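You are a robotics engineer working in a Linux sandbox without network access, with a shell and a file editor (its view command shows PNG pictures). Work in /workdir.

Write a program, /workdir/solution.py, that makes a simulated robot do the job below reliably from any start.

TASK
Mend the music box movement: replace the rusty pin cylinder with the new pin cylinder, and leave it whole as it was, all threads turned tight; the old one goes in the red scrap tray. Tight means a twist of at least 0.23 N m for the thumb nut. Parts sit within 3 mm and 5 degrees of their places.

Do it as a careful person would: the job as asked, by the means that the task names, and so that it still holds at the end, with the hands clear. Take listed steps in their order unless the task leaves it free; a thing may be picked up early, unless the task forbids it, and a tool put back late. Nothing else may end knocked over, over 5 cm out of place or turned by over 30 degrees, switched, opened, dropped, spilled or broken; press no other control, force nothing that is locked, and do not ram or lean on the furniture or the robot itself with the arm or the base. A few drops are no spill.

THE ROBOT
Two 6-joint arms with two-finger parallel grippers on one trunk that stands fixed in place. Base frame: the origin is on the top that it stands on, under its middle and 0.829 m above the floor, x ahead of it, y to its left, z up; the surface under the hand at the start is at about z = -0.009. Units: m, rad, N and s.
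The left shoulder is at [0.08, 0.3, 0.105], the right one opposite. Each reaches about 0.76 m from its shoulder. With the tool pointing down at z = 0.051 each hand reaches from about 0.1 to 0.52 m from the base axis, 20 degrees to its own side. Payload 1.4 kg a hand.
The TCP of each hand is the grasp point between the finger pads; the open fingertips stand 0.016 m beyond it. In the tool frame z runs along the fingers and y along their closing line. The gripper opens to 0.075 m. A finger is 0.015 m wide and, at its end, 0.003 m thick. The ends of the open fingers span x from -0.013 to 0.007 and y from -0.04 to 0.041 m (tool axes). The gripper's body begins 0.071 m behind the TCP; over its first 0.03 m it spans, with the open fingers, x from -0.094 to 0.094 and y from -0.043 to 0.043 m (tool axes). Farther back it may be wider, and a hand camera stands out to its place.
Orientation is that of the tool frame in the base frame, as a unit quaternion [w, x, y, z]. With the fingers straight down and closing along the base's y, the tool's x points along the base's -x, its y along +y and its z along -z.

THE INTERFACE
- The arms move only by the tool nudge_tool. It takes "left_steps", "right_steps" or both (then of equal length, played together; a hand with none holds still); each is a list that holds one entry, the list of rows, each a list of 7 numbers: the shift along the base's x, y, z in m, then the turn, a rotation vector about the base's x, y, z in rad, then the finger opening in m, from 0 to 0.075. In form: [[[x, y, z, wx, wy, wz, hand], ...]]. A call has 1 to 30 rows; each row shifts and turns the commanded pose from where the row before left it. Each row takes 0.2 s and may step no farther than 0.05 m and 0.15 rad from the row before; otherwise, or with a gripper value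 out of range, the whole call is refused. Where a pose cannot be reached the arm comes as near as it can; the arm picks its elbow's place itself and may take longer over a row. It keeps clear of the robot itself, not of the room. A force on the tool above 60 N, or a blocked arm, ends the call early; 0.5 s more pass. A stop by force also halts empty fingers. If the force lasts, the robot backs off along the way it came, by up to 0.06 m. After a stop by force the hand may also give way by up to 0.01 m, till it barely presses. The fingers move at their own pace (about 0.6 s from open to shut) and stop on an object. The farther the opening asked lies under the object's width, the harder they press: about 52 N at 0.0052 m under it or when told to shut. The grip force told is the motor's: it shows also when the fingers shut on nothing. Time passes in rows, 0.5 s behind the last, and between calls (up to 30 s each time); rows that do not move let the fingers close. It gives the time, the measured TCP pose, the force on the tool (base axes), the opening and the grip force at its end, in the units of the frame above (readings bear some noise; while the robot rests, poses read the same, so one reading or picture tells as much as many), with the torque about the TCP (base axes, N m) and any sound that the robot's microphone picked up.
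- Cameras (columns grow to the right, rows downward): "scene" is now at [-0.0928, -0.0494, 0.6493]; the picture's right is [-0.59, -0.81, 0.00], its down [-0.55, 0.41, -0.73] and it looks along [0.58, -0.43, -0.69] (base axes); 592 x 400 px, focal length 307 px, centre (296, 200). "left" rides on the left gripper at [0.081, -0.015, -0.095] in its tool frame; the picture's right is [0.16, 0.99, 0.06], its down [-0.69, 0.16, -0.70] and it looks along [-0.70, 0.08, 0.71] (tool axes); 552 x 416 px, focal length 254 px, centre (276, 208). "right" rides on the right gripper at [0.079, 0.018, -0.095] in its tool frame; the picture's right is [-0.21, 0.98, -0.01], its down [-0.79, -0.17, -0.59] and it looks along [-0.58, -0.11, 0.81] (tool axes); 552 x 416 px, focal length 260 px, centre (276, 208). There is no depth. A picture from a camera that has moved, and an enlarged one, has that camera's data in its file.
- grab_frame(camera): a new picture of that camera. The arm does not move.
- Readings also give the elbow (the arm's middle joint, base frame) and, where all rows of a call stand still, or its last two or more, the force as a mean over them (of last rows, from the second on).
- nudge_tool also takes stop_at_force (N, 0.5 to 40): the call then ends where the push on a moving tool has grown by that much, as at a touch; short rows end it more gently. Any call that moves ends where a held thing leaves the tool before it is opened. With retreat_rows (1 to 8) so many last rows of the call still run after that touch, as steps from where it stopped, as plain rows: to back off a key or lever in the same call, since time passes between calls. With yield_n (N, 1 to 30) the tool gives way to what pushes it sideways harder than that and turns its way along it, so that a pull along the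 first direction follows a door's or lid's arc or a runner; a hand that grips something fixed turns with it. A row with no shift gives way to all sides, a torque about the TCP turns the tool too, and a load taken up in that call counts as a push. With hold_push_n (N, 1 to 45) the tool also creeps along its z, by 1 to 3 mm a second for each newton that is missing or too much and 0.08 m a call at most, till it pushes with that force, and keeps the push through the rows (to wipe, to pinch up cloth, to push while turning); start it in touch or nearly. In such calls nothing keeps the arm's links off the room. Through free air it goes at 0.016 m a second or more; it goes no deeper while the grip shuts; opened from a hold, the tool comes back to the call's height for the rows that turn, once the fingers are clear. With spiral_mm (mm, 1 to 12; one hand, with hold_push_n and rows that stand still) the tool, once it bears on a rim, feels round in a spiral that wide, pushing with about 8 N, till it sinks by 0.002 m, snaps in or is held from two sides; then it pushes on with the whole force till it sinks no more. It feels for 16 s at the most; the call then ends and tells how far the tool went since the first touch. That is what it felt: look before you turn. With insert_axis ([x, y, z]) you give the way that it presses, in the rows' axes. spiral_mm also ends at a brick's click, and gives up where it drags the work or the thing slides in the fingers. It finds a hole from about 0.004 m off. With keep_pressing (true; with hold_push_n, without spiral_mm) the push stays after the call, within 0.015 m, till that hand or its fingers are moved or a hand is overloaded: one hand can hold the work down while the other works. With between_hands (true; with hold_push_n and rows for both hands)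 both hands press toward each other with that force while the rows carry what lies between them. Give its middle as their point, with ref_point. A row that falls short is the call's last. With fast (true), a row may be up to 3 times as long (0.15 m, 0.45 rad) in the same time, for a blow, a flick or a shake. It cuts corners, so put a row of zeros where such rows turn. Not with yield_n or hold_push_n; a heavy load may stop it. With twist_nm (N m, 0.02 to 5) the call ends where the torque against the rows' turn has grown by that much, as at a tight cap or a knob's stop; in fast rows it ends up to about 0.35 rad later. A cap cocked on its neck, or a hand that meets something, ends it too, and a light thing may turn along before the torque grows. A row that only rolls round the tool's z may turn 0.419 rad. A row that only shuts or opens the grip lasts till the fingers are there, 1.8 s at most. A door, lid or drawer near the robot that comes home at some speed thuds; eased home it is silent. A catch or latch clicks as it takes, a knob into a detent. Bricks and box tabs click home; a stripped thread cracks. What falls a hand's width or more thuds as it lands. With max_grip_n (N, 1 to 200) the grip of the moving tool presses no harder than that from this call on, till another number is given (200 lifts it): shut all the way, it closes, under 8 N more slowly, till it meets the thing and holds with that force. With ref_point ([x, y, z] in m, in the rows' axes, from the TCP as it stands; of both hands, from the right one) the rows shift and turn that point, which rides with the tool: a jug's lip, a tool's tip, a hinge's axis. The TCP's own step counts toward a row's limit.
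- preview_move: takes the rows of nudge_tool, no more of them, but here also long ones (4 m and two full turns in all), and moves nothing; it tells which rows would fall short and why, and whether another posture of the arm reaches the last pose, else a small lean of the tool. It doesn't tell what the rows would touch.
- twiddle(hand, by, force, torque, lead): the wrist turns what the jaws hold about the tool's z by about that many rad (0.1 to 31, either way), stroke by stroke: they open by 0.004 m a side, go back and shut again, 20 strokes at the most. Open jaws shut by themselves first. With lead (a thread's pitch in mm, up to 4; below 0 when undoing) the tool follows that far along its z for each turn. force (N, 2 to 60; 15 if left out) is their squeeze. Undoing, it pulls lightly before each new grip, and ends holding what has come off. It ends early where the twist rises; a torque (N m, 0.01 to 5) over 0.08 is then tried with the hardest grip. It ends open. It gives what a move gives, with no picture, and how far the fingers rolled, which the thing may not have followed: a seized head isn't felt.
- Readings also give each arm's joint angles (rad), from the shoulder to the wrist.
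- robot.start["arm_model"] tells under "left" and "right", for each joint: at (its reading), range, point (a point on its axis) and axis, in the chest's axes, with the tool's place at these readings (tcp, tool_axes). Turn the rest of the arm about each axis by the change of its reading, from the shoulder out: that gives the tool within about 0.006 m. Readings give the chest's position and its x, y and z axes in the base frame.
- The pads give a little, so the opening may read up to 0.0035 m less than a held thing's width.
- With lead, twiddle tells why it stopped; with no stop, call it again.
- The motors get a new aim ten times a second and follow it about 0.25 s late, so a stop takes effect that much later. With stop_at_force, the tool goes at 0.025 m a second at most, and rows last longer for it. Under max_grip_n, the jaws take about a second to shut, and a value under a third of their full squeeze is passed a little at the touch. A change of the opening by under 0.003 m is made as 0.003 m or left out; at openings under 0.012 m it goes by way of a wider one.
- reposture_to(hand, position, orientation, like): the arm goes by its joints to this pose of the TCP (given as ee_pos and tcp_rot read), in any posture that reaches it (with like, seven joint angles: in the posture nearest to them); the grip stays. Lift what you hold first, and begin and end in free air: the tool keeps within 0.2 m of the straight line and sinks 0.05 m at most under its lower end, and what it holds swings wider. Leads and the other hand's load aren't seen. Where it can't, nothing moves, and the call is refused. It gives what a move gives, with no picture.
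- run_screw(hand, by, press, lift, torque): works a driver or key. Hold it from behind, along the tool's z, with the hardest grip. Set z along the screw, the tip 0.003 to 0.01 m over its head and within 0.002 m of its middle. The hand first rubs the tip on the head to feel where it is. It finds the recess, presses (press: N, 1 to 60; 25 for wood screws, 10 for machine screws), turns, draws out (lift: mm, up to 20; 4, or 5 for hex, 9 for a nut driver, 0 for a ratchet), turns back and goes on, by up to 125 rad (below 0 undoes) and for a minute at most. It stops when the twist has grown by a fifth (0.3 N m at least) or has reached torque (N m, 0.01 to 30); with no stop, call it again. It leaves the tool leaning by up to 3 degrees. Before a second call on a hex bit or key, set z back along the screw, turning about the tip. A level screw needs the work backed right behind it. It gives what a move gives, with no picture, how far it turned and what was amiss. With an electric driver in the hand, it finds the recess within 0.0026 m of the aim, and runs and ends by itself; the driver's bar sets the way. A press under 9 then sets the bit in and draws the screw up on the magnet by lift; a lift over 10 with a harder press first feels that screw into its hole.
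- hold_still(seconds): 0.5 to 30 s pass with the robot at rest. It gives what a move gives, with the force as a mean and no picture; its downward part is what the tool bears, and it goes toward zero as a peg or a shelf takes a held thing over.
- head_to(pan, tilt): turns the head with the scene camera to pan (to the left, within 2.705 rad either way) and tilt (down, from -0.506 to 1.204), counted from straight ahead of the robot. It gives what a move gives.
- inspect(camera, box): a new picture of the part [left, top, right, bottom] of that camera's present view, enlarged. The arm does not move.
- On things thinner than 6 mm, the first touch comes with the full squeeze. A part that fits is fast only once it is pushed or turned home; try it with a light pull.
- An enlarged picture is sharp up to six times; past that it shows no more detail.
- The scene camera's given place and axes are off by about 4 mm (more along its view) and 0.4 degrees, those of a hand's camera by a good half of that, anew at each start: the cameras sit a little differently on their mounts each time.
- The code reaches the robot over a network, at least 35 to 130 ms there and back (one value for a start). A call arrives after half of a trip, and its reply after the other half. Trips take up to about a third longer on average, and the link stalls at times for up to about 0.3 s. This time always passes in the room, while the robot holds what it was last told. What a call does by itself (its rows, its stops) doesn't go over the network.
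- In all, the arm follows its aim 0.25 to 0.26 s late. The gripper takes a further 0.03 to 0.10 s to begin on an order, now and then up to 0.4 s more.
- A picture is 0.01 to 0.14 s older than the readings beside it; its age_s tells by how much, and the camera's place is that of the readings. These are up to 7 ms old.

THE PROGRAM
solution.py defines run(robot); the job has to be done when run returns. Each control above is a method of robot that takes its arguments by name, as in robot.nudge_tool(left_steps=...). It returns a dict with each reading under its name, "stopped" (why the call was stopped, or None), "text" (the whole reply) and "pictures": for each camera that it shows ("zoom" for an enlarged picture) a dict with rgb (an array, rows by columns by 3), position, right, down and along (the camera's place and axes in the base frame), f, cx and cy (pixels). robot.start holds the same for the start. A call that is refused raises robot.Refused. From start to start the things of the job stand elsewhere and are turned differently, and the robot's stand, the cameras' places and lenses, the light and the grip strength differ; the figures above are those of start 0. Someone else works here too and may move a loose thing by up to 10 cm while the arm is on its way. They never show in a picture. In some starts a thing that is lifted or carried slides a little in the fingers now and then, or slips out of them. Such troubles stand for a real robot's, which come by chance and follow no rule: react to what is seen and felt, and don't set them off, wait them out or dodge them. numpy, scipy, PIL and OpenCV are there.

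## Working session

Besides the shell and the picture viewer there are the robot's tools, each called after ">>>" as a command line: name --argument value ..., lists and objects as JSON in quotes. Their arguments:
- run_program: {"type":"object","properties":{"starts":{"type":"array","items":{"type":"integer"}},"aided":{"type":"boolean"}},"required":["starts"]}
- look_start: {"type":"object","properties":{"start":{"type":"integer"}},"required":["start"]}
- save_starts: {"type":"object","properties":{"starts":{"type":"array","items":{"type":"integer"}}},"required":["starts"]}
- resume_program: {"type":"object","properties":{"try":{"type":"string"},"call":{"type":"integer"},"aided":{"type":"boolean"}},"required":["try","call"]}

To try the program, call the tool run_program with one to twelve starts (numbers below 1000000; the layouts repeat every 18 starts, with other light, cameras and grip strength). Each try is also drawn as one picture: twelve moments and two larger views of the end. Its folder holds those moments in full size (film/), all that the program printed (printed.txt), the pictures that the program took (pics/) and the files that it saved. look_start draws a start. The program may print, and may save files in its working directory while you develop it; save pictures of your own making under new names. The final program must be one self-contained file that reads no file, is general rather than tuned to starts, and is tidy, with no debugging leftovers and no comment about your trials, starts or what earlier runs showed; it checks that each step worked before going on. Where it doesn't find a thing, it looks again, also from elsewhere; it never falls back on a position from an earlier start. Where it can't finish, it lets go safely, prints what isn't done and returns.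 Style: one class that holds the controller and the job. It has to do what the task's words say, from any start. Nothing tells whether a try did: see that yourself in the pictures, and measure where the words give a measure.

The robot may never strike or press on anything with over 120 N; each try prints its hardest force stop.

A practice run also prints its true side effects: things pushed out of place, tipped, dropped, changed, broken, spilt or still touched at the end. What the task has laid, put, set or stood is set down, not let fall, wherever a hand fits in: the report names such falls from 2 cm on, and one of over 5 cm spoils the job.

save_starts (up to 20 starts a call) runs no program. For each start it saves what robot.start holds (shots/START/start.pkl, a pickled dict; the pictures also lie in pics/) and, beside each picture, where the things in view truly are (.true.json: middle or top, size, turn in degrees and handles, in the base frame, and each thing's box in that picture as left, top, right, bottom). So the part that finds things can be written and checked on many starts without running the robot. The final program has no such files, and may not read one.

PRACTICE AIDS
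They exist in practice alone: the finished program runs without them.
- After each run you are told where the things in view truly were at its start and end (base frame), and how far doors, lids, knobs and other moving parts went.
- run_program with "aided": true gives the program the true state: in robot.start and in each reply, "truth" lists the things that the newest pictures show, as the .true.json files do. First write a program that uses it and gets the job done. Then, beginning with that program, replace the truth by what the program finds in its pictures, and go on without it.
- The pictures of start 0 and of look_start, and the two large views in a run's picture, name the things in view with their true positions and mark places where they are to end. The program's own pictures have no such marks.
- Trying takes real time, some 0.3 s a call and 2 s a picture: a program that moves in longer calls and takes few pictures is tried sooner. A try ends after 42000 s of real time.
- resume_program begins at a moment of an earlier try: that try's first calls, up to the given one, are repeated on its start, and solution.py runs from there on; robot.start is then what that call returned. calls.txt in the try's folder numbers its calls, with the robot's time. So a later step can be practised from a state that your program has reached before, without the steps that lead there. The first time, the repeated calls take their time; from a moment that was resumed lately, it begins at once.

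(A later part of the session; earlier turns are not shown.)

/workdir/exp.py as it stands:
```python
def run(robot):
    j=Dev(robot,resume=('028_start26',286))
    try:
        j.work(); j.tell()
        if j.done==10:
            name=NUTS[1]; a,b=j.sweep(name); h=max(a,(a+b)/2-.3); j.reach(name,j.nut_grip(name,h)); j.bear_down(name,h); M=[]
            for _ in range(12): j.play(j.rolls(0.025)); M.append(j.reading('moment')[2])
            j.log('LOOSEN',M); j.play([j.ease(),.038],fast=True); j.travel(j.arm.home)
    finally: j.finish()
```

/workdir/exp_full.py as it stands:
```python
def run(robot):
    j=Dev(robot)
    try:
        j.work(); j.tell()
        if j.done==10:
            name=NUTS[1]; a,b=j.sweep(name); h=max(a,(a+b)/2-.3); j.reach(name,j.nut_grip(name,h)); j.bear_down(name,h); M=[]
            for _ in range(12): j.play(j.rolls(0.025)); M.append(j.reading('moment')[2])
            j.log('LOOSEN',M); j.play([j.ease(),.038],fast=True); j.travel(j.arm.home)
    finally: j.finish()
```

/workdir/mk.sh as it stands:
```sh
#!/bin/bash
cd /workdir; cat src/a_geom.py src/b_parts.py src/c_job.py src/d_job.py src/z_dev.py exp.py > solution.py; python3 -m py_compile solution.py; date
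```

```bash
cd /workdir && cp exp_full.py exp.py && ./mk.sh; ./lg 029_start26 | grep -E "TWISTS|LOOSEN|=====|LINE|SINK|SITS|LookupE" | cut -c1-170; n=$(./lg 029_start26 | grep -n "LookupE" | head -1 | cut -d: -f1); ./lg 029_start26 $((n-30)),$((n+25)) | grep -vE "File|~~|raise|self\.|^$|^settle" | cut -c1-160
```

```text
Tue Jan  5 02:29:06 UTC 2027
===== 6 screw_on far side nut after call 287
TWISTS [0.0 0.15 0.21 0.3 0.33 0.29 0.19 0.13 0.15 0.23 0.32 0.37 0.45 0.41 0.43] 0.08
===== 7 screw_on key side nut after call 326
 raise LookupError(f"the {name} is not where it was")
LookupError: the key side nut is not where it was
LINE [-1.2 -3.2 -19.4] [-0.2 1.1 0]
LINE [-1.1 1.2 0.7] [0 -0.1 0]
LINE [0.2 0.9 0.7] [0.1 -0.3 0]
LINE [0.1 0.5 1] [0.1 -0.2 0]
SINK [1.9 0.3 11.8] [1.9 0.3 11.8]
LINE [0 -0.5 -0.4] [-0.3 -0.3 0]
SINK [0.3 1 7.1] [0.3 1 7.1]
TWISTS [0.0 0.22 0.34 0.32 0.46 0.5] 0.065
===== 8 scrap rusty cylinder after call 410
===== 9 inspect_work movement after call 413
SITS [-0.4 -0.8 0.3] [0.4 0.1 0.4]
SITS [-0.5 0.1 -0.1] [0.1 0.2 -0.3]
SITS [-0.5 0.1 0.7] [0.2 0.1 0]
SITS [-0.2 -0.2 0.4] [-0.1 0.5 0]
LOOSEN [-0.1 -0.16 -0.24 -0.31 -0.39 -0.44 -0.45 -0.48 -0.44 -0.43 -0.49 -0.42]
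 #311 max_g=200 r=[0 0 -18] [0 0 0] n4 op0 -> t559 [368.8 -25.1 79.6] [1.9 -4.8 74.6] F [5 5 10] Mz -0.02 op 22.7 57 
 #312 r=[-0.1 -0.3 -1.4] [0.3 0.1 -4] n1 op0 -> t560 [369 -25.6 79.5] [2 -5.1 72.5] F [4 4 10] Mz 0.23 op 22.7 57 
 #313 r=[-0.1 -0.3 -1.4] [0.3 0.1 -4] n1 op0 -> t560 [369.1 -26.1 79.1] [2.2 -5.2 69] F [-1 -1 9] Mz 0.29 op 22.7 57 
 #314 r=[-0.1 -0.2 -1.4] [0.3 0.1 -4] n1 op0 -> t561 [369 -26.4 78.9] [2.2 -5.5 65.3] F [1 1 8] Mz 0.38 op 22.7 58 
 #315 r=[-0.1 -0.2 -1.4] [0.3 0.1 -4] n1 op0 -> t562 [368.9 -26.5 78.8] [2.1 -5.5 61.8] F [3 2 8] Mz 0.41 op 22.7 57 
 #316 r=[-0.1 -0.2 -1.3] [0.3 0.1 -4] n1 op0 -> t563 [368.7 -26.9 78.5] [2.3 -5.6 57.6] F [0 0 8] Mz 0.37 op 22.7 57 
 #317 r=[-0.2 -0.2 -1.3] [0.3 0.1 -4] n1 op0 -> t564 [368.6 -27.2 78] [2.3 -5.6 53.2] F [0 -1 8] Mz 0.27 op 22.7 57 
 #318 r=[-0.2 -0.2 -1.3] [0.3 0.1 -4] n1 op0 -> t565 [368.4 -27 77.4] [2.3 -5.7 48.4] F [1 1 9] Mz 0.21 op 22.4 58 
 #319 r=[-0.2 -0.2 -1.3] [0.3 0.1 -4] n1 op0 -> t565 [368.5 -26.9 77.1] [2.4 -5.9 44.4] F [2 3 11] Mz 0.23 op 22.1 57 
 #320 r=[-0.2 -0.2 -1.3] [0.3 0.1 -4] n1 op0 -> t566 [368.9 -26.6 76.9] [2.2 -6.2 40.9] F [4 3 12] Mz 0.31 op 22.1 58 
 #321 r=[-0.2 -0.2 -1.3] [0.3 0.1 -4] n1 op0 -> t567 [368.9 -26.7 76.6] [2.3 -6.1 37.9] F [3 3 12] Mz 0.4 op 22.1 57 
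 #322 r=[-0.2 -0.1 -1.3] [0.3 0.1 -4] n1 op0 -> t568 [368.7 -26.8 76.5] [2.6 -6.4 34.1] F [3 2 13] Mz 0.45 op 22.1 57 
 #323 r=[-0.2 -0.1 -1.3] [0.3 0.1 -4] n1 op0 -> t569 [368.6 -27.2 76.1] [2.4 -6.5 30.3] F [1 1 13] Mz 0.53 op 22.1 57 
 #324 r=[-0.2 -0.1 -1.3] [0.3 0.1 -4] n1 op0 -> t570 [368.5 -27.4 75.9] [2.4 -6.6 26.4] F [4 3 13] Mz 0.49 op 22.4 58 
 #325 r=[-0.2 -0.1 -1.2] [0.3 0.1 -4] n1 op0 -> t570 [368.3 -27.5 75.6] [2.4 -6.5 22.1] F [6 4 15] Mz 0.51 op 22.4 57 
 #326 r=[1.9 0.7 31.8] [1 -2.5 3.9] n2 op38 -> t572 [367.8 -27.7 77.2] [2.4 -6.8 22.3] F [0 -1 0] Mz 0.01 op 38.6 0 
TWISTS [0.0 0.15 0.21 0.3 0.33 0.29 0.19 0.13 0.15 0.23 0.32 0.37 0.45 0.41 0.43] 0.08
TRUE new p [383 -99 47] y-77 t0; beari [392 -98 61] y-77 t0; thumb [368 -38 62] y161 t0; thumb [267 -133 10] y34 t0; rusty [331 -295 21] y105 t4;
===== 7 screw_on key side nut after call 326
merits key side nut {'right': np.float64(9.0) 'left': np.float64(0.0)}
 #327 r=[-99.7 -95.5 -18.2] [-3.5 1.4 21.9] n10 op38 -> t575 [270.3 -122.4 63.1] [1.3 -5.3 43.6] F [1 1 2] Mz -0.04 op 38.6 0 
#328 key side [4.2 13.7 4.8] [0 0 0] S0.04 hand [-11.1 8.4 38.2]
TROUBLE Traceback (most recent call last):
LookupError: the key side nut is not where it was
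 #329 r=[0.6 0.5 60.6] [0 0 0] n5 op70 -> t576 [269.4 -124.4 115] [0.7 -4.4 43.8] F [-1 -1 -2] Mz 0.0 op 70.6 0 
#330 key side [-0.6 -0.5 -0.3] [0 -0.1 0] S0.86 hand [36.5 -65.6 97]
key side [-0.7 0.8 0] [0 0 0] S0.24 hand [-266.6 27.3 102.3]
key side [-0.2 -0.3 -0.3] [0 0 0] S0.15 hand [-229.4 56.5 102.6]
key side [-1.7 -2.8 0] [0 0 0] S0.25 hand [20.8 -154.6 94.2]
#331 key side [0 0 -0.2] [-0.2 0.3 0] S0.88 hand [36.5 -65.6 97.1]
merits key side nut {'right': np.float64(9.0) 'left': 0}
 #332 r=[13.8 -81.6 -62.2] [0 -0.1 -16.1] n7 op38 -> t579 [285.4 -203 60.2] [-0.3 -5.4 28] F [-2 0 0] Mz -0.05 op 38.6 0 
#333 key side [-0.1 -0.3 -0.9] [-0.1 0.2 0] S0.85 hand [1.8 -0.2 43.1]
 #334 r=[0.2 -0.2 -30.9] [0 0 0] n13 op38 -> t583 [283.2 -203.2 24.7] [-0.1 -4.5 28.2] F [-1 0 0] Mz 0.01 op 38.6 0 
#335 key side [-0.2 -0.1 0] [0 0 0] S0.81 hand [-1.2 -0.7 7.5]
 #336 max_g=40 r=[0 0 0] [0 0 0] n1 op0 -> t585 [283.1 -203.2 24.8] [-0.1 -4.5 28.2] F [-1 1 0] Mz -0.01 op 22.1 34 
 #337 r=[-0.1 -0.1 13.2] [0 0 0] n9 op0 -> t587 [282.6 -204.2 35.9] [-0.3 -4.2 28] F [-2 0 -2] Mz -0.04 op 22.1 34 
#338 key side [-0.3 1 0.3] [0 0.4 0] S0.82 hand [-1.2 -0.1 7.4]
 #339 r=[117.3 55 73.7] [-6.7 0.2 111.4] n11 op0 -> t590 [401 -147.9 117.3] [1.2 -4.4 139.5] F [0 2 2] Mz -0.05 op 22.1 34 
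#340 movement [-0.4 -1.8 -2] [0.3 0.4 -0.4] S0.75 hand [-52.8 -29.8 108.2]
#341 key side [-0.1 0.1 -0.1] [0.2 -0.2 0] S0.81 hand [-1.3 -0.1 7.6]
LINE [-1.2 -3.2 -19.4] [-0.2 1.1 0]
 #342 r=[0.1 -2.6 -14.5] [0.1 0.5 -0.3] n12 op0 -> t594 [399.4 -150.5 96.9] [1.1 -2.9 139.5] F [2 1 -1] Mz -0.02 op 22.1 34 
 #343 r=[0.6 -0.5 0.2] [-0.1 -0.2 -0.1] n12 op0 -> t597 [401.3 -152 97] [1 -2.9 139.3] F [-1 0 -1] Mz 0.03 op 22.1 34 
```

>>> run_program --starts '[38,39,40,41,42,43,44,45,46,48,50,52]' --aided true

```text
start 38: the program ran to its end; ended at 622 s after 381 calls; force stops 0; side effects: none; picture: runs/030_start38/film.png
truly, at the start (base frame, m): new pin cylinder middle [0.383, -0.37, 0.021], turned -86.0 degrees; bearing keeper middle [0.35, -0.187, 0.055], turned -99.0 degrees; thumb nut middle [0.351, -0.123, 0.056], turned -99.0 degrees; thumb nut middle [0.331, -0.248, 0.057], turned 146.0 degrees; rusty pin cylinder middle [0.341, -0.185, 0.042], turned -99.0 degrees; red scrap tray top [0.287, -0.375, 0.002], turned -86.0 degrees; hair dryer switch middle [0.323, 0.26, 0.038], turned to -0.0 degrees (shut 0.0, open 50.0); roller heater lid middle [0.498, 0.225, 0.092], turned to -0.0 degrees (shut 0.0, open 95.0); hot roller middle [0.326, 0.317, 0.021], turned 94.0 degrees; repair board middle [0.326, -0.254, 0.008], turned -86.0 degrees; cleaner start button middle [0.393, 0.413, 0.016], slid to -0.0 (shut 0.0, open 0.003); nail lamp button middle [0.557, -0.261, 0.1], slid to -0.0 (shut 0.0, open 0.003); roller heater middle [0.499, 0.226, 0.026], turned -86.0 degrees; hair dryer middle [0.309, 0.226, 0.027], turned -86.0 degrees; music box movement middle [0.335, -0.184, 0.03], turned -99.0 degrees; hair dryer cord middle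 [0.535, 0.375, 0.046]
truly, at the end (base frame, m): new pin cylinder middle [0.24, -0.157, 0.011], turned -75.0 degrees; bearing keeper middle [0.256, -0.156, 0.009], turned -85.0 degrees; thumb nut middle [0.294, -0.289, 0.005], turned 11.0 degrees; thumb nut middle [0.258, -0.265, 0.005], turned -71.0 degrees; rusty pin cylinder middle [0.288, -0.373, 0.015], turned 95.0 degrees; red scrap tray top [0.287, -0.375, 0.002], turned -86.0 degrees; hair dryer switch middle [0.323, 0.26, 0.038], turned to -0.0 degrees (shut 0.0, open 50.0); roller heater lid middle [0.498, 0.225, 0.092], turned to -0.0 degrees (shut 0.0, open 95.0); hot roller middle [0.326, 0.317, 0.021], turned 94.0 degrees; repair board middle [0.326, -0.254, 0.008], turned -86.0 degrees; cleaner start button middle [0.393, 0.413, 0.016], slid to -0.0 (shut 0.0, open 0.003); red scrap tray middle [0.287, -0.375, 0.006], turned -86.0 degrees; roller heater middle [0.499, 0.226, 0.026], turned -86.0 degrees; hair dryer middle [0.309, 0.226, 0.027], turned -86.0 degrees; music box movement middle [0.337, -0.184, 0.03], turned -98.0 degrees; hair dryer cord middle [0.535, 0.375, 0.046]
truly, parts that move: hair dryer switch turns from 0 (shut) to 50 (open) degrees: -0 at the start, -0 to -0 on the way, -0 at the end; roller heater lid turns from 0 (shut) to 95 (open) degrees: -0 at the start, -0 to -0 on the way, -0 at the end; cleaner start button slides from 0 (shut) to 3 (open) mm: -0 at the start, -0 to -0 on the way, -0 at the end; nail lamp button slides from 0 (shut) to 3 (open) mm: -0 at the start, -0 to -0 on the way, -0 at the end; roller heater switch turns from 0 (shut) to 50 (open) degrees: -0 at the start, -0 to -0 on the way, -0 at the end; wax heat dial turns from 0 (shut) to 140 (open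) degrees: 0 at the start, 0 to 0 on the way, 0 at the end; curling wand switch turns from 0 (shut) to 50 (open) degrees: -0 at the start, -0 to -0 on the way, -0 at the end
Stopped because the new cylinder does not go into its seat. Not done: put in the new cylinder, put in the keeper, screw on the far side nut, screw on the key side nut, scrap the rusty cylinder, inspect work the movement.

start 39: the program ran to its end; ended at 713 s after 377 calls; force stops 0; side effects: none; picture: runs/030_start39/film.png
truly, at the start (base frame, m): new pin cylinder middle [0.395, -0.289, 0.03], turned -86.0 degrees; bearing keeper middle [0.383, -0.084, 0.065], turned -86.0 degrees; thumb nut middle [0.37, -0.02, 0.067], turned -105.0 degrees; thumb nut middle [0.379, -0.149, 0.067], turned 113.0 degrees; rusty pin cylinder middle [0.374, -0.084, 0.051], turned -86.0 degrees; red scrap tray top [0.298, -0.292, 0.011], turned -86.0 degrees; hair dryer switch middle [0.34, 0.344, 0.046], turned to -0.0 degrees (shut 0.0, open 50.0); roller heater lid middle [0.514, 0.308, 0.1], turned to -0.0 degrees (shut 0.0, open 95.0); roller heater switch middle [0.45, 0.229, 0.027], turned to -0.0 degrees (shut 0.0, open 50.0); hair dryer middle [0.325, 0.31, 0.035], turned -86.0 degrees; hot roller middle [0.343, 0.402, 0.029], turned 94.0 degrees; red scrap tray middle [0.298, -0.292, 0.015], turned -86.0 degrees; roller heater middle [0.515, 0.308, 0.034], turned -86.0 degrees; repair board middle [0.338, -0.17, 0.017], turned -86.0 degrees; curling wand switch middle [0.318, -0.452, 0.043], turned to -0.0 degrees (shut 0.0, open 50.0); curling wand cord middle [0.576, -0.351, 0.048]
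truly, at the end (base frame, m): new pin cylinder middle [0.375, -0.083, 0.051], turned -86.0 degrees; bearing keeper middle [0.384, -0.083, 0.065], turned -86.0 degrees; thumb nut middle [0.37, -0.02, 0.066], turned 55.0 degrees; thumb nut middle [0.379, -0.149, 0.066], turned -61.0 degrees; rusty pin cylinder middle [0.3, -0.29, 0.024], turned 95.0 degrees; red scrap tray top [0.298, -0.292, 0.011], turned -86.0 degrees; hair dryer switch middle [0.34, 0.344, 0.046], turned to -0.0 degrees (shut 0.0, open 50.0); roller heater lid middle [0.514, 0.308, 0.1], turned to -0.0 degrees (shut 0.0, open 95.0); roller heater switch middle [0.45, 0.229, 0.027], turned to -0.0 degrees (shut 0.0, open 50.0); hair dryer middle [0.325, 0.31, 0.035], turned -86.0 degrees; red scrap tray middle [0.298, -0.292, 0.015], turned -86.0 degrees; hot roller middle [0.343, 0.402, 0.029], turned 94.0 degrees; roller heater middle [0.515, 0.308, 0.034], turned -86.0 degrees; repair board middle [0.338, -0.17, 0.017], turned -86.0 degrees; curling wand switch middle [0.318, -0.452, 0.043], turned to -0.0 degrees (shut 0.0, open 50.0); cleaner start button middle [0.411, 0.497, 0.024], slid to -0.0 (shut 0.0, open 0.003)
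truly, parts that move: hair dryer switch turns from 0 (shut) to 50 (open) degrees: -0 at the start, -0 to -0 on the way, -0 at the end; roller heater lid turns from 0 (shut) to 95 (open) degrees: -0 at the start, -0 to -0 on the way, -0 at the end; roller heater switch turns from 0 (shut) to 50 (open) degrees: -0 at the start, -0 to -0 on the way, -0 at the end; curling wand switch turns from 0 (shut) to 50 (open) degrees: -0 at the start, -0 to -0 on the way, -0 at the end; wax heat dial turns from 0 (shut) to 140 (open) degrees: 0 at the start, 0 to 0 on the way, 0 at the end; cleaner start button slides from 0 (shut) to 3 (open) mm: -0 at the start, -0 to -0 on the way, -0 at the end
The new cylinder is in, the keeper is on, both nuts are tight and the rusty cylinder is in the tray.

start 40: the program ran to its end; ended at 773 s after 402 calls; force stops 0; side effects: none; picture: runs/030_start40/film.png
truly, at the start (base frame, m): new pin cylinder middle [0.395, -0.307, 0.025], turned -82.0 degrees; bearing keeper middle [0.369, -0.109, 0.058], turned -82.0 degrees; thumb nut middle [0.351, -0.048, 0.061], turned 93.0 degrees; thumb nut middle [0.369, -0.172, 0.059], turned -82.0 degrees; rusty pin cylinder middle [0.36, -0.11, 0.045], turned -82.0 degrees; red scrap tray top [0.301, -0.317, 0.006], turned -82.0 degrees; roller heater lid middle [0.471, 0.294, 0.096], turned to -0.0 degrees (shut 0.0, open 95.0); roller heater middle [0.472, 0.294, 0.03], turned -82.0 degrees; hair dryer switch middle [0.295, 0.317, 0.042], turned to -0.0 degrees (shut 0.0, open 50.0); roller heater switch middle [0.413, 0.21, 0.023], turned to -0.0 degrees (shut 0.0, open 50.0); red scrap tray middle [0.301, -0.317, 0.01], turned -82.0 degrees; hot roller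 middle [0.294, 0.375, 0.025], turned 98.0 degrees; repair board middle [0.331, -0.196, 0.012], turned -82.0 degrees; hair dryer middle [0.282, 0.282, 0.03], turned -82.0 degrees; nail lamp button middle [0.562, -0.188, 0.104], slid to -0.0 (shut 0.0, open 0.003); hair dryer cord middle [0.498, 0.446, 0.05]
truly, at the end (base frame, m): new pin cylinder middle [0.361, -0.11, 0.045], turned -81.0 degrees; bearing keeper middle [0.37, -0.108, 0.058], turned -81.0 degrees; thumb nut middle [0.352, -0.049, 0.059], turned 81.0 degrees; thumb nut middle [0.371, -0.172, 0.059], turned -142.0 degrees; rusty pin cylinder middle [0.3, -0.318, 0.018], turned 99.0 degrees; red scrap tray top [0.301, -0.318, 0.006], turned -82.0 degrees; roller heater lid middle [0.471, 0.294, 0.096], turned to -0.0 degrees (shut 0.0, open 95.0); roller heater middle [0.472, 0.294, 0.03], turned -82.0 degrees; hair dryer switch middle [0.295, 0.317, 0.042], turned to -0.0 degrees (shut 0.0, open 50.0); roller heater switch middle [0.413, 0.21, 0.023], turned to -0.0 degrees (shut 0.0, open 50.0); red scrap tray middle [0.301, -0.318, 0.01], turned -82.0 degrees; hot roller middle [0.294, 0.375, 0.025], turned 98.0 degrees; repair board middle [0.331, -0.196, 0.012], turned -82.0 degrees; hair dryer middle [0.282, 0.282, 0.03], turned -82.0 degrees; hair dryer cord middle [0.498, 0.446, 0.05]; curling wand switch middle [0.332, -0.479, 0.039], turned to -0.0 degrees (shut 0.0, open 50.0)
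truly, parts that move: roller heater lid turns from 0 (shut) to 95 (open) degrees: -0 at the start, -0 to -0 on the way, -0 at the end; hair dryer switch turns from 0 (shut) to 50 (open) degrees: -0 at the start, -0 to -0 on the way, -0 at the end; roller heater switch turns from 0 (shut) to 50 (open) degrees: -0 at the start, -0 to -0 on the way, -0 at the end; nail lamp button slides from 0 (shut) to 3 (open) mm: -0 at the start, -0 to -0 on the way, -0 at the end; wax heat dial turns from 0 (shut) to 140 (open) degrees: 0 at the start, 0 to 0 on the way, 0 at the end; cleaner start button slides from 0 (shut) to 3 (open) mm: -0 at the start, -0 to -0 on the way, -0 at the end; curling wand switch turns from 0 (shut) to 50 (open) degrees: -0 at the start, -0 to -0 on the way, -0 at the end
Looking again: the new cylinder is not where it was.
Looking again: the new cylinder is not where it was.
Looking again: the new cylinder does not sit right.
The new cylinder is in, the keeper is on, both nuts are tight and the rusty cylinder is in the tray.

start 41: the program ran to its end; ended at 776 s after 388 calls; force stops 0; side effects: none; picture: runs/030_start41/film.png
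truly, at the start (base frame, m): new pin cylinder middle [0.366, -0.299, 0.025], turned -92.0 degrees; bearing keeper middle [0.388, -0.102, 0.06], turned -89.0 degrees; thumb nut middle [0.378, -0.038, 0.062], turned -40.0 degrees; thumb nut middle [0.38, -0.166, 0.06], turned -89.0 degrees; rusty pin cylinder middle [0.379, -0.102, 0.046], turned -89.0 degrees; red scrap tray top [0.269, -0.292, 0.006], turned -92.0 degrees; hair dryer switch middle [0.381, 0.335, 0.042], turned to -0.0 degrees (shut 0.0, open 50.0); hair dryer middle [0.362, 0.303, 0.03], turned -92.0 degrees; hot roller middle [0.39, 0.392, 0.024], turned 88.0 degrees; roller heater lid middle [0.55, 0.28, 0.096], turned to -0.0 degrees (shut 0.0, open 95.0); roller heater switch middle [0.478, 0.208, 0.022], turned to -0.0 degrees (shut 0.0, open 50.0); red scrap tray middle [0.269, -0.292, 0.01], turned -92.0 degrees; nail lamp button middle [0.552, -0.21, 0.103], slid to -0.0 (shut 0.0, open 0.003); curling wand cord middle [0.54, -0.381, 0.043]; repair board middle [0.323, -0.176, 0.012], turned -92.0 degrees; roller heater middle [0.551, 0.28, 0.029], turned -92.0 degrees
truly, at the end (base frame, m): new pin cylinder middle [0.384, -0.104, 0.046], turned -87.0 degrees; bearing keeper middle [0.393, -0.103, 0.059], turned -87.0 degrees; thumb nut middle [0.38, -0.04, 0.06], turned 110.0 degrees; thumb nut middle [0.387, -0.168, 0.06], turned 45.0 degrees; rusty pin cylinder middle [0.272, -0.296, 0.019], turned -93.0 degrees; red scrap tray top [0.27, -0.293, 0.006], turned -92.0 degrees; hair dryer switch middle [0.381, 0.335, 0.042], turned to -0.0 degrees (shut 0.0, open 50.0); hair dryer middle [0.362, 0.303, 0.03], turned -92.0 degrees; hot roller middle [0.39, 0.392, 0.024], turned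 88.0 degrees; red scrap tray middle [0.27, -0.293, 0.01], turned -92.0 degrees; roller heater lid middle [0.55, 0.28, 0.096], turned to -0.0 degrees (shut 0.0, open 95.0); roller heater switch middle [0.478, 0.208, 0.022], turned to -0.0 degrees (shut 0.0, open 50.0); repair board middle [0.323, -0.176, 0.012], turned -92.0 degrees; roller heater middle [0.551, 0.28, 0.029], turned -92.0 degrees; curling wand switch middle [0.272, -0.454, 0.039], turned to -0.0 degrees (shut 0.0, open 50.0); cleaner start button middle [0.468, 0.479, 0.019], slid to -0.0 (shut 0.0, open 0.003)
truly, parts that move: hair dryer switch turns from 0 (shut) to 50 (open) degrees: -0 at the start, -0 to -0 on the way, -0 at the end; roller heater lid turns from 0 (shut) to 95 (open) degrees: -0 at the start, -0 to -0 on the way, -0 at the end; roller heater switch turns from 0 (shut) to 50 (open) degrees: -0 at the start, -0 to -0 on the way, -0 at the end; nail lamp button slides from 0 (shut) to 3 (open) mm: -0 at the start, -0 to -0 on the way, -0 at the end; wax heat dial turns from 0 (shut) to 140 (open) degrees: 0 at the start, 0 to 0 on the way, 0 at the end; cleaner start button slides from 0 (shut) to 3 (open) mm: -0 at the start, -0 to -0 on the way, -0 at the end; curling wand switch turns from 0 (shut) to 50 (open) degrees: -0 at the start, -0 to -0 on the way, -0 at the end
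The new cylinder is in, the keeper is on, both nuts are tight and the rusty cylinder is in the tray.

start 42: the program ran to its end; ended at 735 s after 394 calls; force stops 0; side effects: none; picture: runs/030_start42/film.png
truly, at the start (base frame, m): new pin cylinder middle [0.306, -0.371, 0.024], turned -101.0 degrees; bearing keeper middle [0.357, -0.177, 0.056], turned -97.0 degrees; thumb nut middle [0.356, -0.115, 0.058], turned 25.0 degrees; thumb nut middle [0.341, -0.236, 0.058], turned -151.0 degrees; rusty pin cylinder middle [0.349, -0.176, 0.043], turned -97.0 degrees; red scrap tray top [0.216, -0.351, 0.006], turned -101.0 degrees; hair dryer switch middle [0.417, 0.248, 0.042], turned to -0.0 degrees (shut 0.0, open 50.0); hair dryer middle [0.394, 0.219, 0.03], turned -101.0 degrees; nail lamp button middle [0.504, -0.317, 0.103], slid to -0.0 (shut 0.0, open 0.003); hot roller middle [0.435, 0.302, 0.024], turned 79.0 degrees; nail lamp middle [0.495, -0.259, 0.047], turned -101.0 degrees; music box movement middle [0.344, -0.175, 0.032], turned -97.0 degrees; repair board middle [0.283, -0.249, 0.011], turned -101.0 degrees; roller heater switch middle [0.494, 0.108, 0.022], turned to -0.0 degrees (shut 0.0, open 50.0); roller heater lid middle [0.577, 0.168, 0.096], turned to -0.0 degrees (shut 0.0, open 95.0); toothbrush charger middle [0.485, -0.441, 0.011], turned -101.0 degrees
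truly, at the end (base frame, m): new pin cylinder middle [0.349, -0.175, 0.043], turned -98.0 degrees; bearing keeper middle [0.359, -0.177, 0.056], turned -97.0 degrees; thumb nut middle [0.357, -0.115, 0.057], turned -60.0 degrees; thumb nut middle [0.342, -0.236, 0.057], turned 150.0 degrees; rusty pin cylinder middle [0.218, -0.35, 0.018], turned 80.0 degrees; red scrap tray top [0.217, -0.349, 0.006], turned -101.0 degrees; hair dryer switch middle [0.417, 0.248, 0.042], turned to -0.0 degrees (shut 0.0, open 50.0); hair dryer middle [0.394, 0.219, 0.03], turned -101.0 degrees; hot roller middle [0.435, 0.302, 0.024], turned 79.0 degrees; repair board middle [0.283, -0.248, 0.011], turned -101.0 degrees; music box movement middle [0.344, -0.175, 0.032], turned -97.0 degrees; nail lamp button middle [0.504, -0.317, 0.103], slid to -0.0 (shut 0.0, open 0.003); red scrap tray middle [0.217, -0.349, 0.009], turned -101.0 degrees; roller heater switch middle [0.494, 0.108, 0.022], turned to -0.0 degrees (shut 0.0, open 50.0); roller heater lid middle [0.577, 0.168, 0.096], turned to -0.0 degrees (shut 0.0, open 95.0); nail lamp middle [0.495, -0.259, 0.047], turned -101.0 degrees
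truly, parts that move: hair dryer switch turns from 0 (shut) to 50 (open) degrees: -0 at the start, -0 to -0 on the way, -0 at the end; nail lamp button slides from 0 (shut) to 3 (open) mm: -0 at the start, -0 to -0 on the way, -0 at the end; roller heater switch turns from 0 (shut) to 50 (open) degrees: -0 at the start, -0 to -0 on the way, -0 at the end; roller heater lid turns from 0 (shut) to 95 (open) degrees: -0 at the start, -0 to -0 on the way, -0 at the end; wax heat dial turns from 0 (shut) to 140 (open) degrees: 0 at the start, 0 to 0 on the way, 0 at the end; cleaner start button slides from 0 (shut) to 3 (open) mm: -0 at the start, -0 to -0 on the way, -0 at the end; curling wand switch turns from 0 (shut) to 50 (open) degrees: -0 at the start, -0 to -0 on the way, -0 at the end
The new cylinder is in, the keeper is on, both nuts are tight and the rusty cylinder is in the tray.

start 43: the program ran to its end; ended at 785 s after 398 calls; force stops 0; side effects: none; picture: runs/030_start43/film.png
truly, at the start (base frame, m): new pin cylinder middle [0.335, -0.4, 0.03], turned -92.0 degrees; bearing keeper middle [0.343, -0.2, 0.064], turned -92.0 degrees; thumb nut middle [0.336, -0.137, 0.065], turned -171.0 degrees; thumb nut middle [0.333, -0.263, 0.065], turned -92.0 degrees; rusty pin cylinder middle [0.334, -0.2, 0.05], turned -92.0 degrees; hot roller middle [0.363, 0.298, 0.03], turned 106.0 degrees; hair dryer switch middle [0.344, 0.232, 0.047], turned to -0.0 degrees (shut 0.0, open 50.0); nail lamp button middle [0.52, -0.311, 0.108], slid to -0.0 (shut 0.0, open 0.003); cleaner start button middle [0.429, 0.376, 0.025], slid to -0.0 (shut 0.0, open 0.003); hair dryer middle [0.325, 0.199, 0.035], turned -92.0 degrees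; nail lamp middle [0.502, -0.256, 0.052], turned -92.0 degrees; music box movement middle [0.329, -0.2, 0.039], turned -92.0 degrees; repair board middle [0.291, -0.28, 0.017], turned -92.0 degrees; roller heater lid middle [0.514, 0.179, 0.101], turned to -0.0 degrees (shut 0.0, open 95.0); ultrasonic cleaner lid middle [0.502, 0.424, 0.099], turned to -0.0 degrees (shut 0.0, open 100.0); hair dryer cord middle [0.566, 0.324, 0.055]
truly, at the end (base frame, m): new pin cylinder middle [0.34, -0.197, 0.05], turned -97.0 degrees; bearing keeper middle [0.349, -0.199, 0.064], turned -97.0 degrees; thumb nut middle [0.347, -0.135, 0.065], turned -83.0 degrees; thumb nut middle [0.332, -0.26, 0.065], turned -47.0 degrees; rusty pin cylinder middle [0.242, -0.4, 0.023], turned 89.0 degrees; red scrap tray top [0.239, -0.397, 0.011], turned -92.0 degrees; hot roller middle [0.363, 0.298, 0.03], turned 106.0 degrees; hair dryer switch middle [0.344, 0.232, 0.047], turned to -0.0 degrees (shut 0.0, open 50.0); cleaner start button middle [0.429, 0.376, 0.025], slid to -0.0 (shut 0.0, open 0.003); repair board middle [0.291, -0.28, 0.017], turned -92.0 degrees; hair dryer middle [0.325, 0.199, 0.035], turned -92.0 degrees; music box movement middle [0.334, -0.197, 0.039], turned -96.0 degrees; roller heater lid middle [0.514, 0.179, 0.101], turned to -0.0 degrees (shut 0.0, open 95.0); ultrasonic cleaner lid middle [0.502, 0.424, 0.099], turned to -0.0 degrees (shut 0.0, open 100.0); hair dryer cord middle [0.566, 0.324, 0.055]; ultrasonic cleaner middle [0.498, 0.424, 0.047], turned -92.0 degrees
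truly, parts that move: hair dryer switch turns from 0 (shut) to 50 (open) degrees: -0 at the start, -0 to -0 on the way, -0 at the end; nail lamp button slides from 0 (shut) to 3 (open) mm: -0 at the start, -0 to -0 on the way, -0 at the end; cleaner start button slides from 0 (shut) to 3 (open) mm: -0 at the start, -0 to -0 on the way, -0 at the end; roller heater lid turns from 0 (shut) to 95 (open) degrees: -0 at the start, -0 to -0 on the way, -0 at the end; ultrasonic cleaner lid turns from 0 (shut) to 100 (open) degrees: -0 at the start, -0 to -0 on the way, -0 at the end; wax heat dial turns from 0 (shut) to 140 (open) degrees: 0 at the start, 0 to 0 on the way, 0 at the end; curling wand switch turns from 0 (shut) to 50 (open) degrees: -0 at the start, -0 to -0 on the way, -0 at the end
The new cylinder is in, the keeper is on, both nuts are tight and the rusty cylinder is in the tray.

start 44: the program ran to its end; ended at 893 s after 462 calls; force stops 0; side effects: none; picture: runs/030_start44/film.png
truly, at the start (base frame, m): new pin cylinder middle [0.423, -0.278, 0.027], turned -76.0 degrees; bearing keeper middle [0.387, -0.098, 0.061], turned -77.0 degrees; thumb nut middle [0.364, -0.039, 0.064], turned 22.0 degrees; thumb nut middle [0.392, -0.162, 0.064], turned -101.0 degrees; rusty pin cylinder middle [0.378, -0.1, 0.047], turned -77.0 degrees; red scrap tray top [0.33, -0.299, 0.008], turned -76.0 degrees; roller heater lid middle [0.437, 0.328, 0.098], turned to -0.0 degrees (shut 0.0, open 95.0); roller heater switch middle [0.388, 0.238, 0.025], turned to -0.0 degrees (shut 0.0, open 50.0); roller heater middle [0.438, 0.328, 0.032], turned -76.0 degrees; red scrap tray middle [0.33, -0.299, 0.012], turned -76.0 degrees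; repair board middle [0.348, -0.174, 0.014], turned -76.0 degrees; curling wand switch middle [0.377, -0.455, 0.041], turned to -0.0 degrees (shut 0.0, open 50.0); roller heater cord middle [0.533, 0.429, 0.078]; hot roller middle [0.252, 0.39, 0.027], turned 104.0 degrees; hair dryer middle [0.25, 0.296, 0.032], turned -76.0 degrees; hair dryer cord middle [0.448, 0.481, 0.052]
truly, at the end (base frame, m): new pin cylinder middle [0.369, -0.099, 0.047], turned -100.0 degrees; bearing keeper middle [0.379, -0.102, 0.061], turned -100.0 degrees; thumb nut middle [0.38, -0.037, 0.062], turned -68.0 degrees; thumb nut middle [0.358, -0.162, 0.062], turned 47.0 degrees; rusty pin cylinder middle [0.332, -0.296, 0.021], turned 105.0 degrees; red scrap tray top [0.329, -0.299, 0.008], turned -76.0 degrees; roller heater lid middle [0.437, 0.328, 0.098], turned to -0.0 degrees (shut 0.0, open 95.0); roller heater switch middle [0.388, 0.238, 0.025], turned to -0.0 degrees (shut 0.0, open 50.0); roller heater middle [0.438, 0.328, 0.032], turned -76.0 degrees; red scrap tray middle [0.329, -0.299, 0.012], turned -76.0 degrees; hair dryer switch middle [0.259, 0.333, 0.044], turned to -0.0 degrees (shut 0.0, open 50.0); repair board middle [0.347, -0.174, 0.014], turned -76.0 degrees; roller heater cord middle [0.533, 0.429, 0.078]; curling wand switch middle [0.377, -0.455, 0.041], turned to -0.0 degrees (shut 0.0, open 50.0); hot roller middle [0.252, 0.39, 0.027], turned 104.0 degrees; hair dryer middle [0.25, 0.296, 0.032], turned -76.0 degrees
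truly, parts that move: roller heater lid turns from 0 (shut) to 95 (open) degrees: -0 at the start, -0 to -0 on the way, -0 at the end; roller heater switch turns from 0 (shut) to 50 (open) degrees: -0 at the start, -0 to -0 on the way, -0 at the end; curling wand switch turns from 0 (shut) to 50 (open) degrees: -0 at the start, -0 to -0 on the way, -0 at the end; hair dryer switch turns from 0 (shut) to 50 (open) degrees: -0 at the start, -0 to -0 on the way, -0 at the end; nail lamp button slides from 0 (shut) to 3 (open) mm: -0 at the start, -0 to -0 on the way, -0 at the end; wax heat dial turns from 0 (shut) to 140 (open) degrees: 0 at the start, 0 to 0 on the way, 0 at the end
The new cylinder is in, the keeper is on, both nuts are tight and the rusty cylinder is in the tray.

start 45: the program ran to its end; ended at 818 s after 386 calls; force stops 0; side effects: none; picture: runs/030_start45/film.png
truly, at the start (base frame, m): new pin cylinder middle [0.381, -0.374, 0.026], turned -86.0 degrees; bearing keeper middle [0.369, -0.173, 0.06], turned -86.0 degrees; thumb nut middle [0.356, -0.111, 0.063], turned -55.0 degrees; thumb nut middle [0.364, -0.237, 0.062], turned 139.0 degrees; rusty pin cylinder middle [0.36, -0.174, 0.046], turned -86.0 degrees; red scrap tray top [0.285, -0.378, 0.007], turned -86.0 degrees; hair dryer switch middle [0.326, 0.256, 0.043], turned to -0.0 degrees (shut 0.0, open 50.0); hot roller middle [0.33, 0.314, 0.025], turned 94.0 degrees; roller heater lid middle [0.501, 0.22, 0.097], turned to -0.0 degrees (shut 0.0, open 95.0); repair board middle [0.324, -0.258, 0.013], turned -86.0 degrees; cleaner start button middle [0.397, 0.409, 0.02], slid to -0.0 (shut 0.0, open 0.003); hair dryer middle [0.312, 0.222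, 0.031], turned -86.0 degrees; nail lamp button middle [0.556, -0.267, 0.104], slid to -0.0 (shut 0.0, open 0.003); roller heater middle [0.502, 0.22, 0.03], turned -86.0 degrees; music box movement middle [0.355, -0.174, 0.034], turned -86.0 degrees; hair dryer cord middle [0.539, 0.369, 0.051]
truly, at the end (base frame, m): new pin cylinder middle [0.367, -0.176, 0.046], turned -83.0 degrees; bearing keeper middle [0.376, -0.176, 0.06], turned -83.0 degrees; thumb nut middle [0.359, -0.114, 0.061], turned 83.0 degrees; thumb nut middle [0.374, -0.239, 0.061], turned -61.0 degrees; rusty pin cylinder middle [0.287, -0.392, 0.02], turned 93.0 degrees; red scrap tray top [0.284, -0.391, 0.007], turned -88.0 degrees; hot roller middle [0.33, 0.314, 0.025], turned 94.0 degrees; roller heater lid middle [0.501, 0.22, 0.097], turned to -0.0 degrees (shut 0.0, open 95.0); repair board middle [0.324, -0.258, 0.013], turned -86.0 degrees; cleaner start button middle [0.397, 0.409, 0.02], slid to -0.0 (shut 0.0, open 0.003); hair dryer middle [0.312, 0.222, 0.031], turned -86.0 degrees; roller heater middle [0.502, 0.22, 0.03], turned -86.0 degrees; red scrap tray middle [0.284, -0.391, 0.011], turned -88.0 degrees; hair dryer cord middle [0.539, 0.369, 0.051]; music box movement middle [0.361, -0.177, 0.034], turned -83.0 degrees; ultrasonic cleaner lid middle [0.466, 0.463, 0.095], turned to -0.0 degrees (shut 0.0, open 100.0)
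truly, parts that move: hair dryer switch turns from 0 (shut) to 50 (open) degrees: -0 at the start, -0 to -0 on the way, -0 at the end; roller heater lid turns from 0 (shut) to 95 (open) degrees: -0 at the start, -0 to -0 on the way, -0 at the end; cleaner start button slides from 0 (shut) to 3 (open) mm: -0 at the start, -0 to -0 on the way, -0 at the end; nail lamp button slides from 0 (shut) to 3 (open) mm: -0 at the start, -0 to -0 on the way, -0 at the end; ultrasonic cleaner lid turns from 0 (shut) to 100 (open) degrees: -0 at the start, -0 to -0 on the way, -0 at the end; roller heater switch turns from 0 (shut) to 50 (open) degrees: -0 at the start, -0 to -0 on the way, -0 at the end; wax heat dial turns from 0 (shut) to 140 (open) degrees: 0 at the start, 0 to 0 on the way, 0 at the end; curling wand switch turns from 0 (shut) to 50 (open) degrees: -0 at the start, -0 to -0 on the way, -0 at the end
The new cylinder is in, the keeper is on, both nuts are tight and the rusty cylinder is in the tray.

start 46: the program ran to its end; ended at 746 s after 380 calls; force stops 0; side effects: none; picture: runs/030_start46/film.png
truly, at the start (base frame, m): new pin cylinder middle [0.391, -0.331, 0.03], turned -83.0 degrees; bearing keeper middle [0.377, -0.137, 0.065], turned -77.0 degrees; thumb nut middle [0.354, -0.076, 0.068], turned 161.0 degrees; thumb nut middle [0.382, -0.203, 0.066], turned -77.0 degrees; rusty pin cylinder middle [0.368, -0.139, 0.051], turned -77.0 degrees; red scrap tray top [0.292, -0.341, 0.011], turned -83.0 degrees; roller heater lid middle [0.473, 0.273, 0.1], turned to -0.0 degrees (shut 0.0, open 95.0); hair dryer switch middle [0.297, 0.299, 0.046], turned to -0.0 degrees (shut 0.0, open 50.0); roller heater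 middle [0.474, 0.273, 0.034], turned -83.0 degrees; roller heater switch middle [0.414, 0.19, 0.027], turned to -0.0 degrees (shut 0.0, open 50.0); hot roller middle [0.297, 0.356, 0.029], turned 97.0 degrees; repair board middle [0.326, -0.215, 0.016], turned -83.0 degrees; red scrap tray middle [0.292, -0.341, 0.015], turned -83.0 degrees; hair dryer middle [0.284, 0.264, 0.034], turned -83.0 degrees; nail lamp button middle [0.557, -0.21, 0.108], slid to -0.0 (shut 0.0, open 0.003); hair dryer cord middle [0.502, 0.424, 0.054]
truly, at the end (base frame, m): new pin cylinder middle [0.368, -0.138, 0.051], turned -78.0 degrees; bearing keeper middle [0.377, -0.138, 0.065], turned -77.0 degrees; thumb nut middle [0.354, -0.076, 0.066], turned 100.0 degrees; thumb nut middle [0.382, -0.203, 0.066], turned -135.0 degrees; rusty pin cylinder middle [0.295, -0.341, 0.024], turned 98.0 degrees; red scrap tray top [0.293, -0.341, 0.011], turned -83.0 degrees; roller heater lid middle [0.473, 0.273, 0.1], turned to -0.0 degrees (shut 0.0, open 95.0); hair dryer switch middle [0.297, 0.299, 0.046], turned to -0.0 degrees (shut 0.0, open 50.0); roller heater middle [0.474, 0.273, 0.034], turned -83.0 degrees; red scrap tray middle [0.293, -0.341, 0.015], turned -83.0 degrees; roller heater switch middle [0.414, 0.19, 0.027], turned to -0.0 degrees (shut 0.0, open 50.0); hot roller middle [0.297, 0.356, 0.029], turned 97.0 degrees; repair board middle [0.326, -0.215, 0.016], turned -83.0 degrees; hair dryer middle [0.284, 0.264, 0.034], turned -83.0 degrees; hair dryer cord middle [0.502, 0.424, 0.054]; cleaner start button middle [0.358, 0.455, 0.024], slid to -0.0 (shut 0.0, open 0.003)
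truly, parts that move: roller heater lid turns from 0 (shut) to 95 (open) degrees: -0 at the start, -0 to -0 on the way, -0 at the end; hair dryer switch turns from 0 (shut) to 50 (open) degrees: -0 at the start, -0 to -0 on the way, -0 at the end; roller heater switch turns from 0 (shut) to 50 (open) degrees: -0 at the start, -0 to -0 on the way, -0 at the end; nail lamp button slides from 0 (shut) to 3 (open) mm: -0 at the start, -0 to -0 on the way, -0 at the end; wax heat dial turns from 0 (shut) to 140 (open) degrees: 0 at the start, 0 to 0 on the way, 0 at the end; cleaner start button slides from 0 (shut) to 3 (open) mm: -0 at the start, -0 to -0 on the way, -0 at the end; curling wand switch turns from 0 (shut) to 50 (open) degrees: -0 at the start, -0 to -0 on the way, -0 at the end
The new cylinder is in, the keeper is on, both nuts are tight and the rusty cylinder is in the tray.

start 48: the program ran to its end; ended at 347 s after 159 calls; force stops 0; side effects: none; picture: runs/030_start48/film.png
truly, at the start (base frame, m): new pin cylinder middle [0.343, -0.371, 0.029], turned -95.0 degrees; bearing keeper middle [0.375, -0.146, 0.063], turned -99.0 degrees; thumb nut middle [0.376, -0.082, 0.064], turned -99.0 degrees; thumb nut middle [0.357, -0.207, 0.065], turned -14.0 degrees; rusty pin cylinder middle [0.366, -0.145, 0.049], turned -99.0 degrees; red scrap tray top [0.247, -0.359, 0.009], turned -95.0 degrees; hair dryer switch middle [0.389, 0.261, 0.045], turned to -0.0 degrees (shut 0.0, open 50.0); hot roller middle [0.402, 0.317, 0.028], turned 85.0 degrees; hair dryer middle [0.369, 0.23, 0.034], turned -95.0 degrees; nail lamp button middle [0.533, -0.292, 0.107], slid to -0.0 (shut 0.0, open 0.003); repair board middle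 [0.306, -0.246, 0.015], turned -95.0 degrees; nail lamp middle [0.518, -0.235, 0.05], turned -95.0 degrees; roller heater lid middle [0.556, 0.198, 0.099], turned to -0.0 degrees (shut 0.0, open 95.0); music box movement middle [0.361, -0.144, 0.037], turned -99.0 degrees; red scrap tray middle [0.247, -0.359, 0.013], turned -95.0 degrees; roller heater switch middle [0.48, 0.129, 0.026], turned to -0.0 degrees (shut 0.0, open 50.0)
truly, at the end (base frame, m): new pin cylinder middle [0.343, -0.371, 0.029], turned -95.0 degrees; bearing keeper middle [0.287, -0.233, 0.025], turned -103.0 degrees; thumb nut middle [0.245, -0.117, 0.012], turned 11.0 degrees; thumb nut middle [0.314, -0.268, 0.012], turned 114.0 degrees; rusty pin cylinder middle [0.367, -0.145, 0.049], turned -100.0 degrees; red scrap tray top [0.247, -0.359, 0.009], turned -95.0 degrees; hair dryer switch middle [0.389, 0.261, 0.045], turned to -0.0 degrees (shut 0.0, open 50.0); hot roller middle [0.402, 0.317, 0.028], turned 85.0 degrees; hair dryer middle [0.369, 0.23, 0.034], turned -95.0 degrees; repair board middle [0.306, -0.247, 0.015], turned -95.0 degrees; red scrap tray middle [0.247, -0.359, 0.013], turned -95.0 degrees; roller heater lid middle [0.556, 0.198, 0.099], turned to -0.0 degrees (shut 0.0, open 95.0); music box movement middle [0.362, -0.144, 0.037], turned -100.0 degrees; roller heater switch middle [0.48, 0.129, 0.026], turned to -0.0 degrees (shut 0.0, open 50.0); roller heater middle [0.557, 0.198, 0.033], turned -95.0 degrees; ultrasonic cleaner lid middle [0.56, 0.444, 0.097], turned to -0.0 degrees (shut 0.0, open 100.0)
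truly, parts that move: hair dryer switch turns from 0 (shut) to 50 (open) degrees: -0 at the start, -0 to -0 on the way, -0 at the end; nail lamp button slides from 0 (shut) to 3 (open) mm: -0 at the start, -0 to -0 on the way, -0 at the end; roller heater lid turns from 0 (shut) to 95 (open) degrees: -0 at the start, -0 to -0 on the way, -0 at the end; roller heater switch turns from 0 (shut) to 50 (open) degrees: -0 at the start, -0 to -0 on the way, -0 at the end; wax heat dial turns from 0 (shut) to 140 (open) degrees: 0 at the start, 0 to 0 on the way, 0 at the end; ultrasonic cleaner lid turns from 0 (shut) to 100 (open) degrees: -0 at the start, -0 to -0 on the way, -0 at the end; curling wand switch turns from 0 (shut) to 50 (open) degrees: -0 at the start, -0 to -0 on the way, -0 at the end; cleaner start button slides from 0 (shut) to 3 (open) mm: -0 at the start, -0 to -0 on the way, -0 at the end
Looking again: the keeper slipped out of the fingers.
Stopped because the keeper is not in sight. Not done: take off the keeper, scrap the rusty cylinder, put in the new cylinder, put in the keeper, screw on the far side nut, screw on the key side nut, scrap the rusty cylinder, inspect work the movement.

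start 50: the program ran to its end; ended at 749 s after 386 calls; force stops 0; side effects: none; picture: runs/030_start50/film.png
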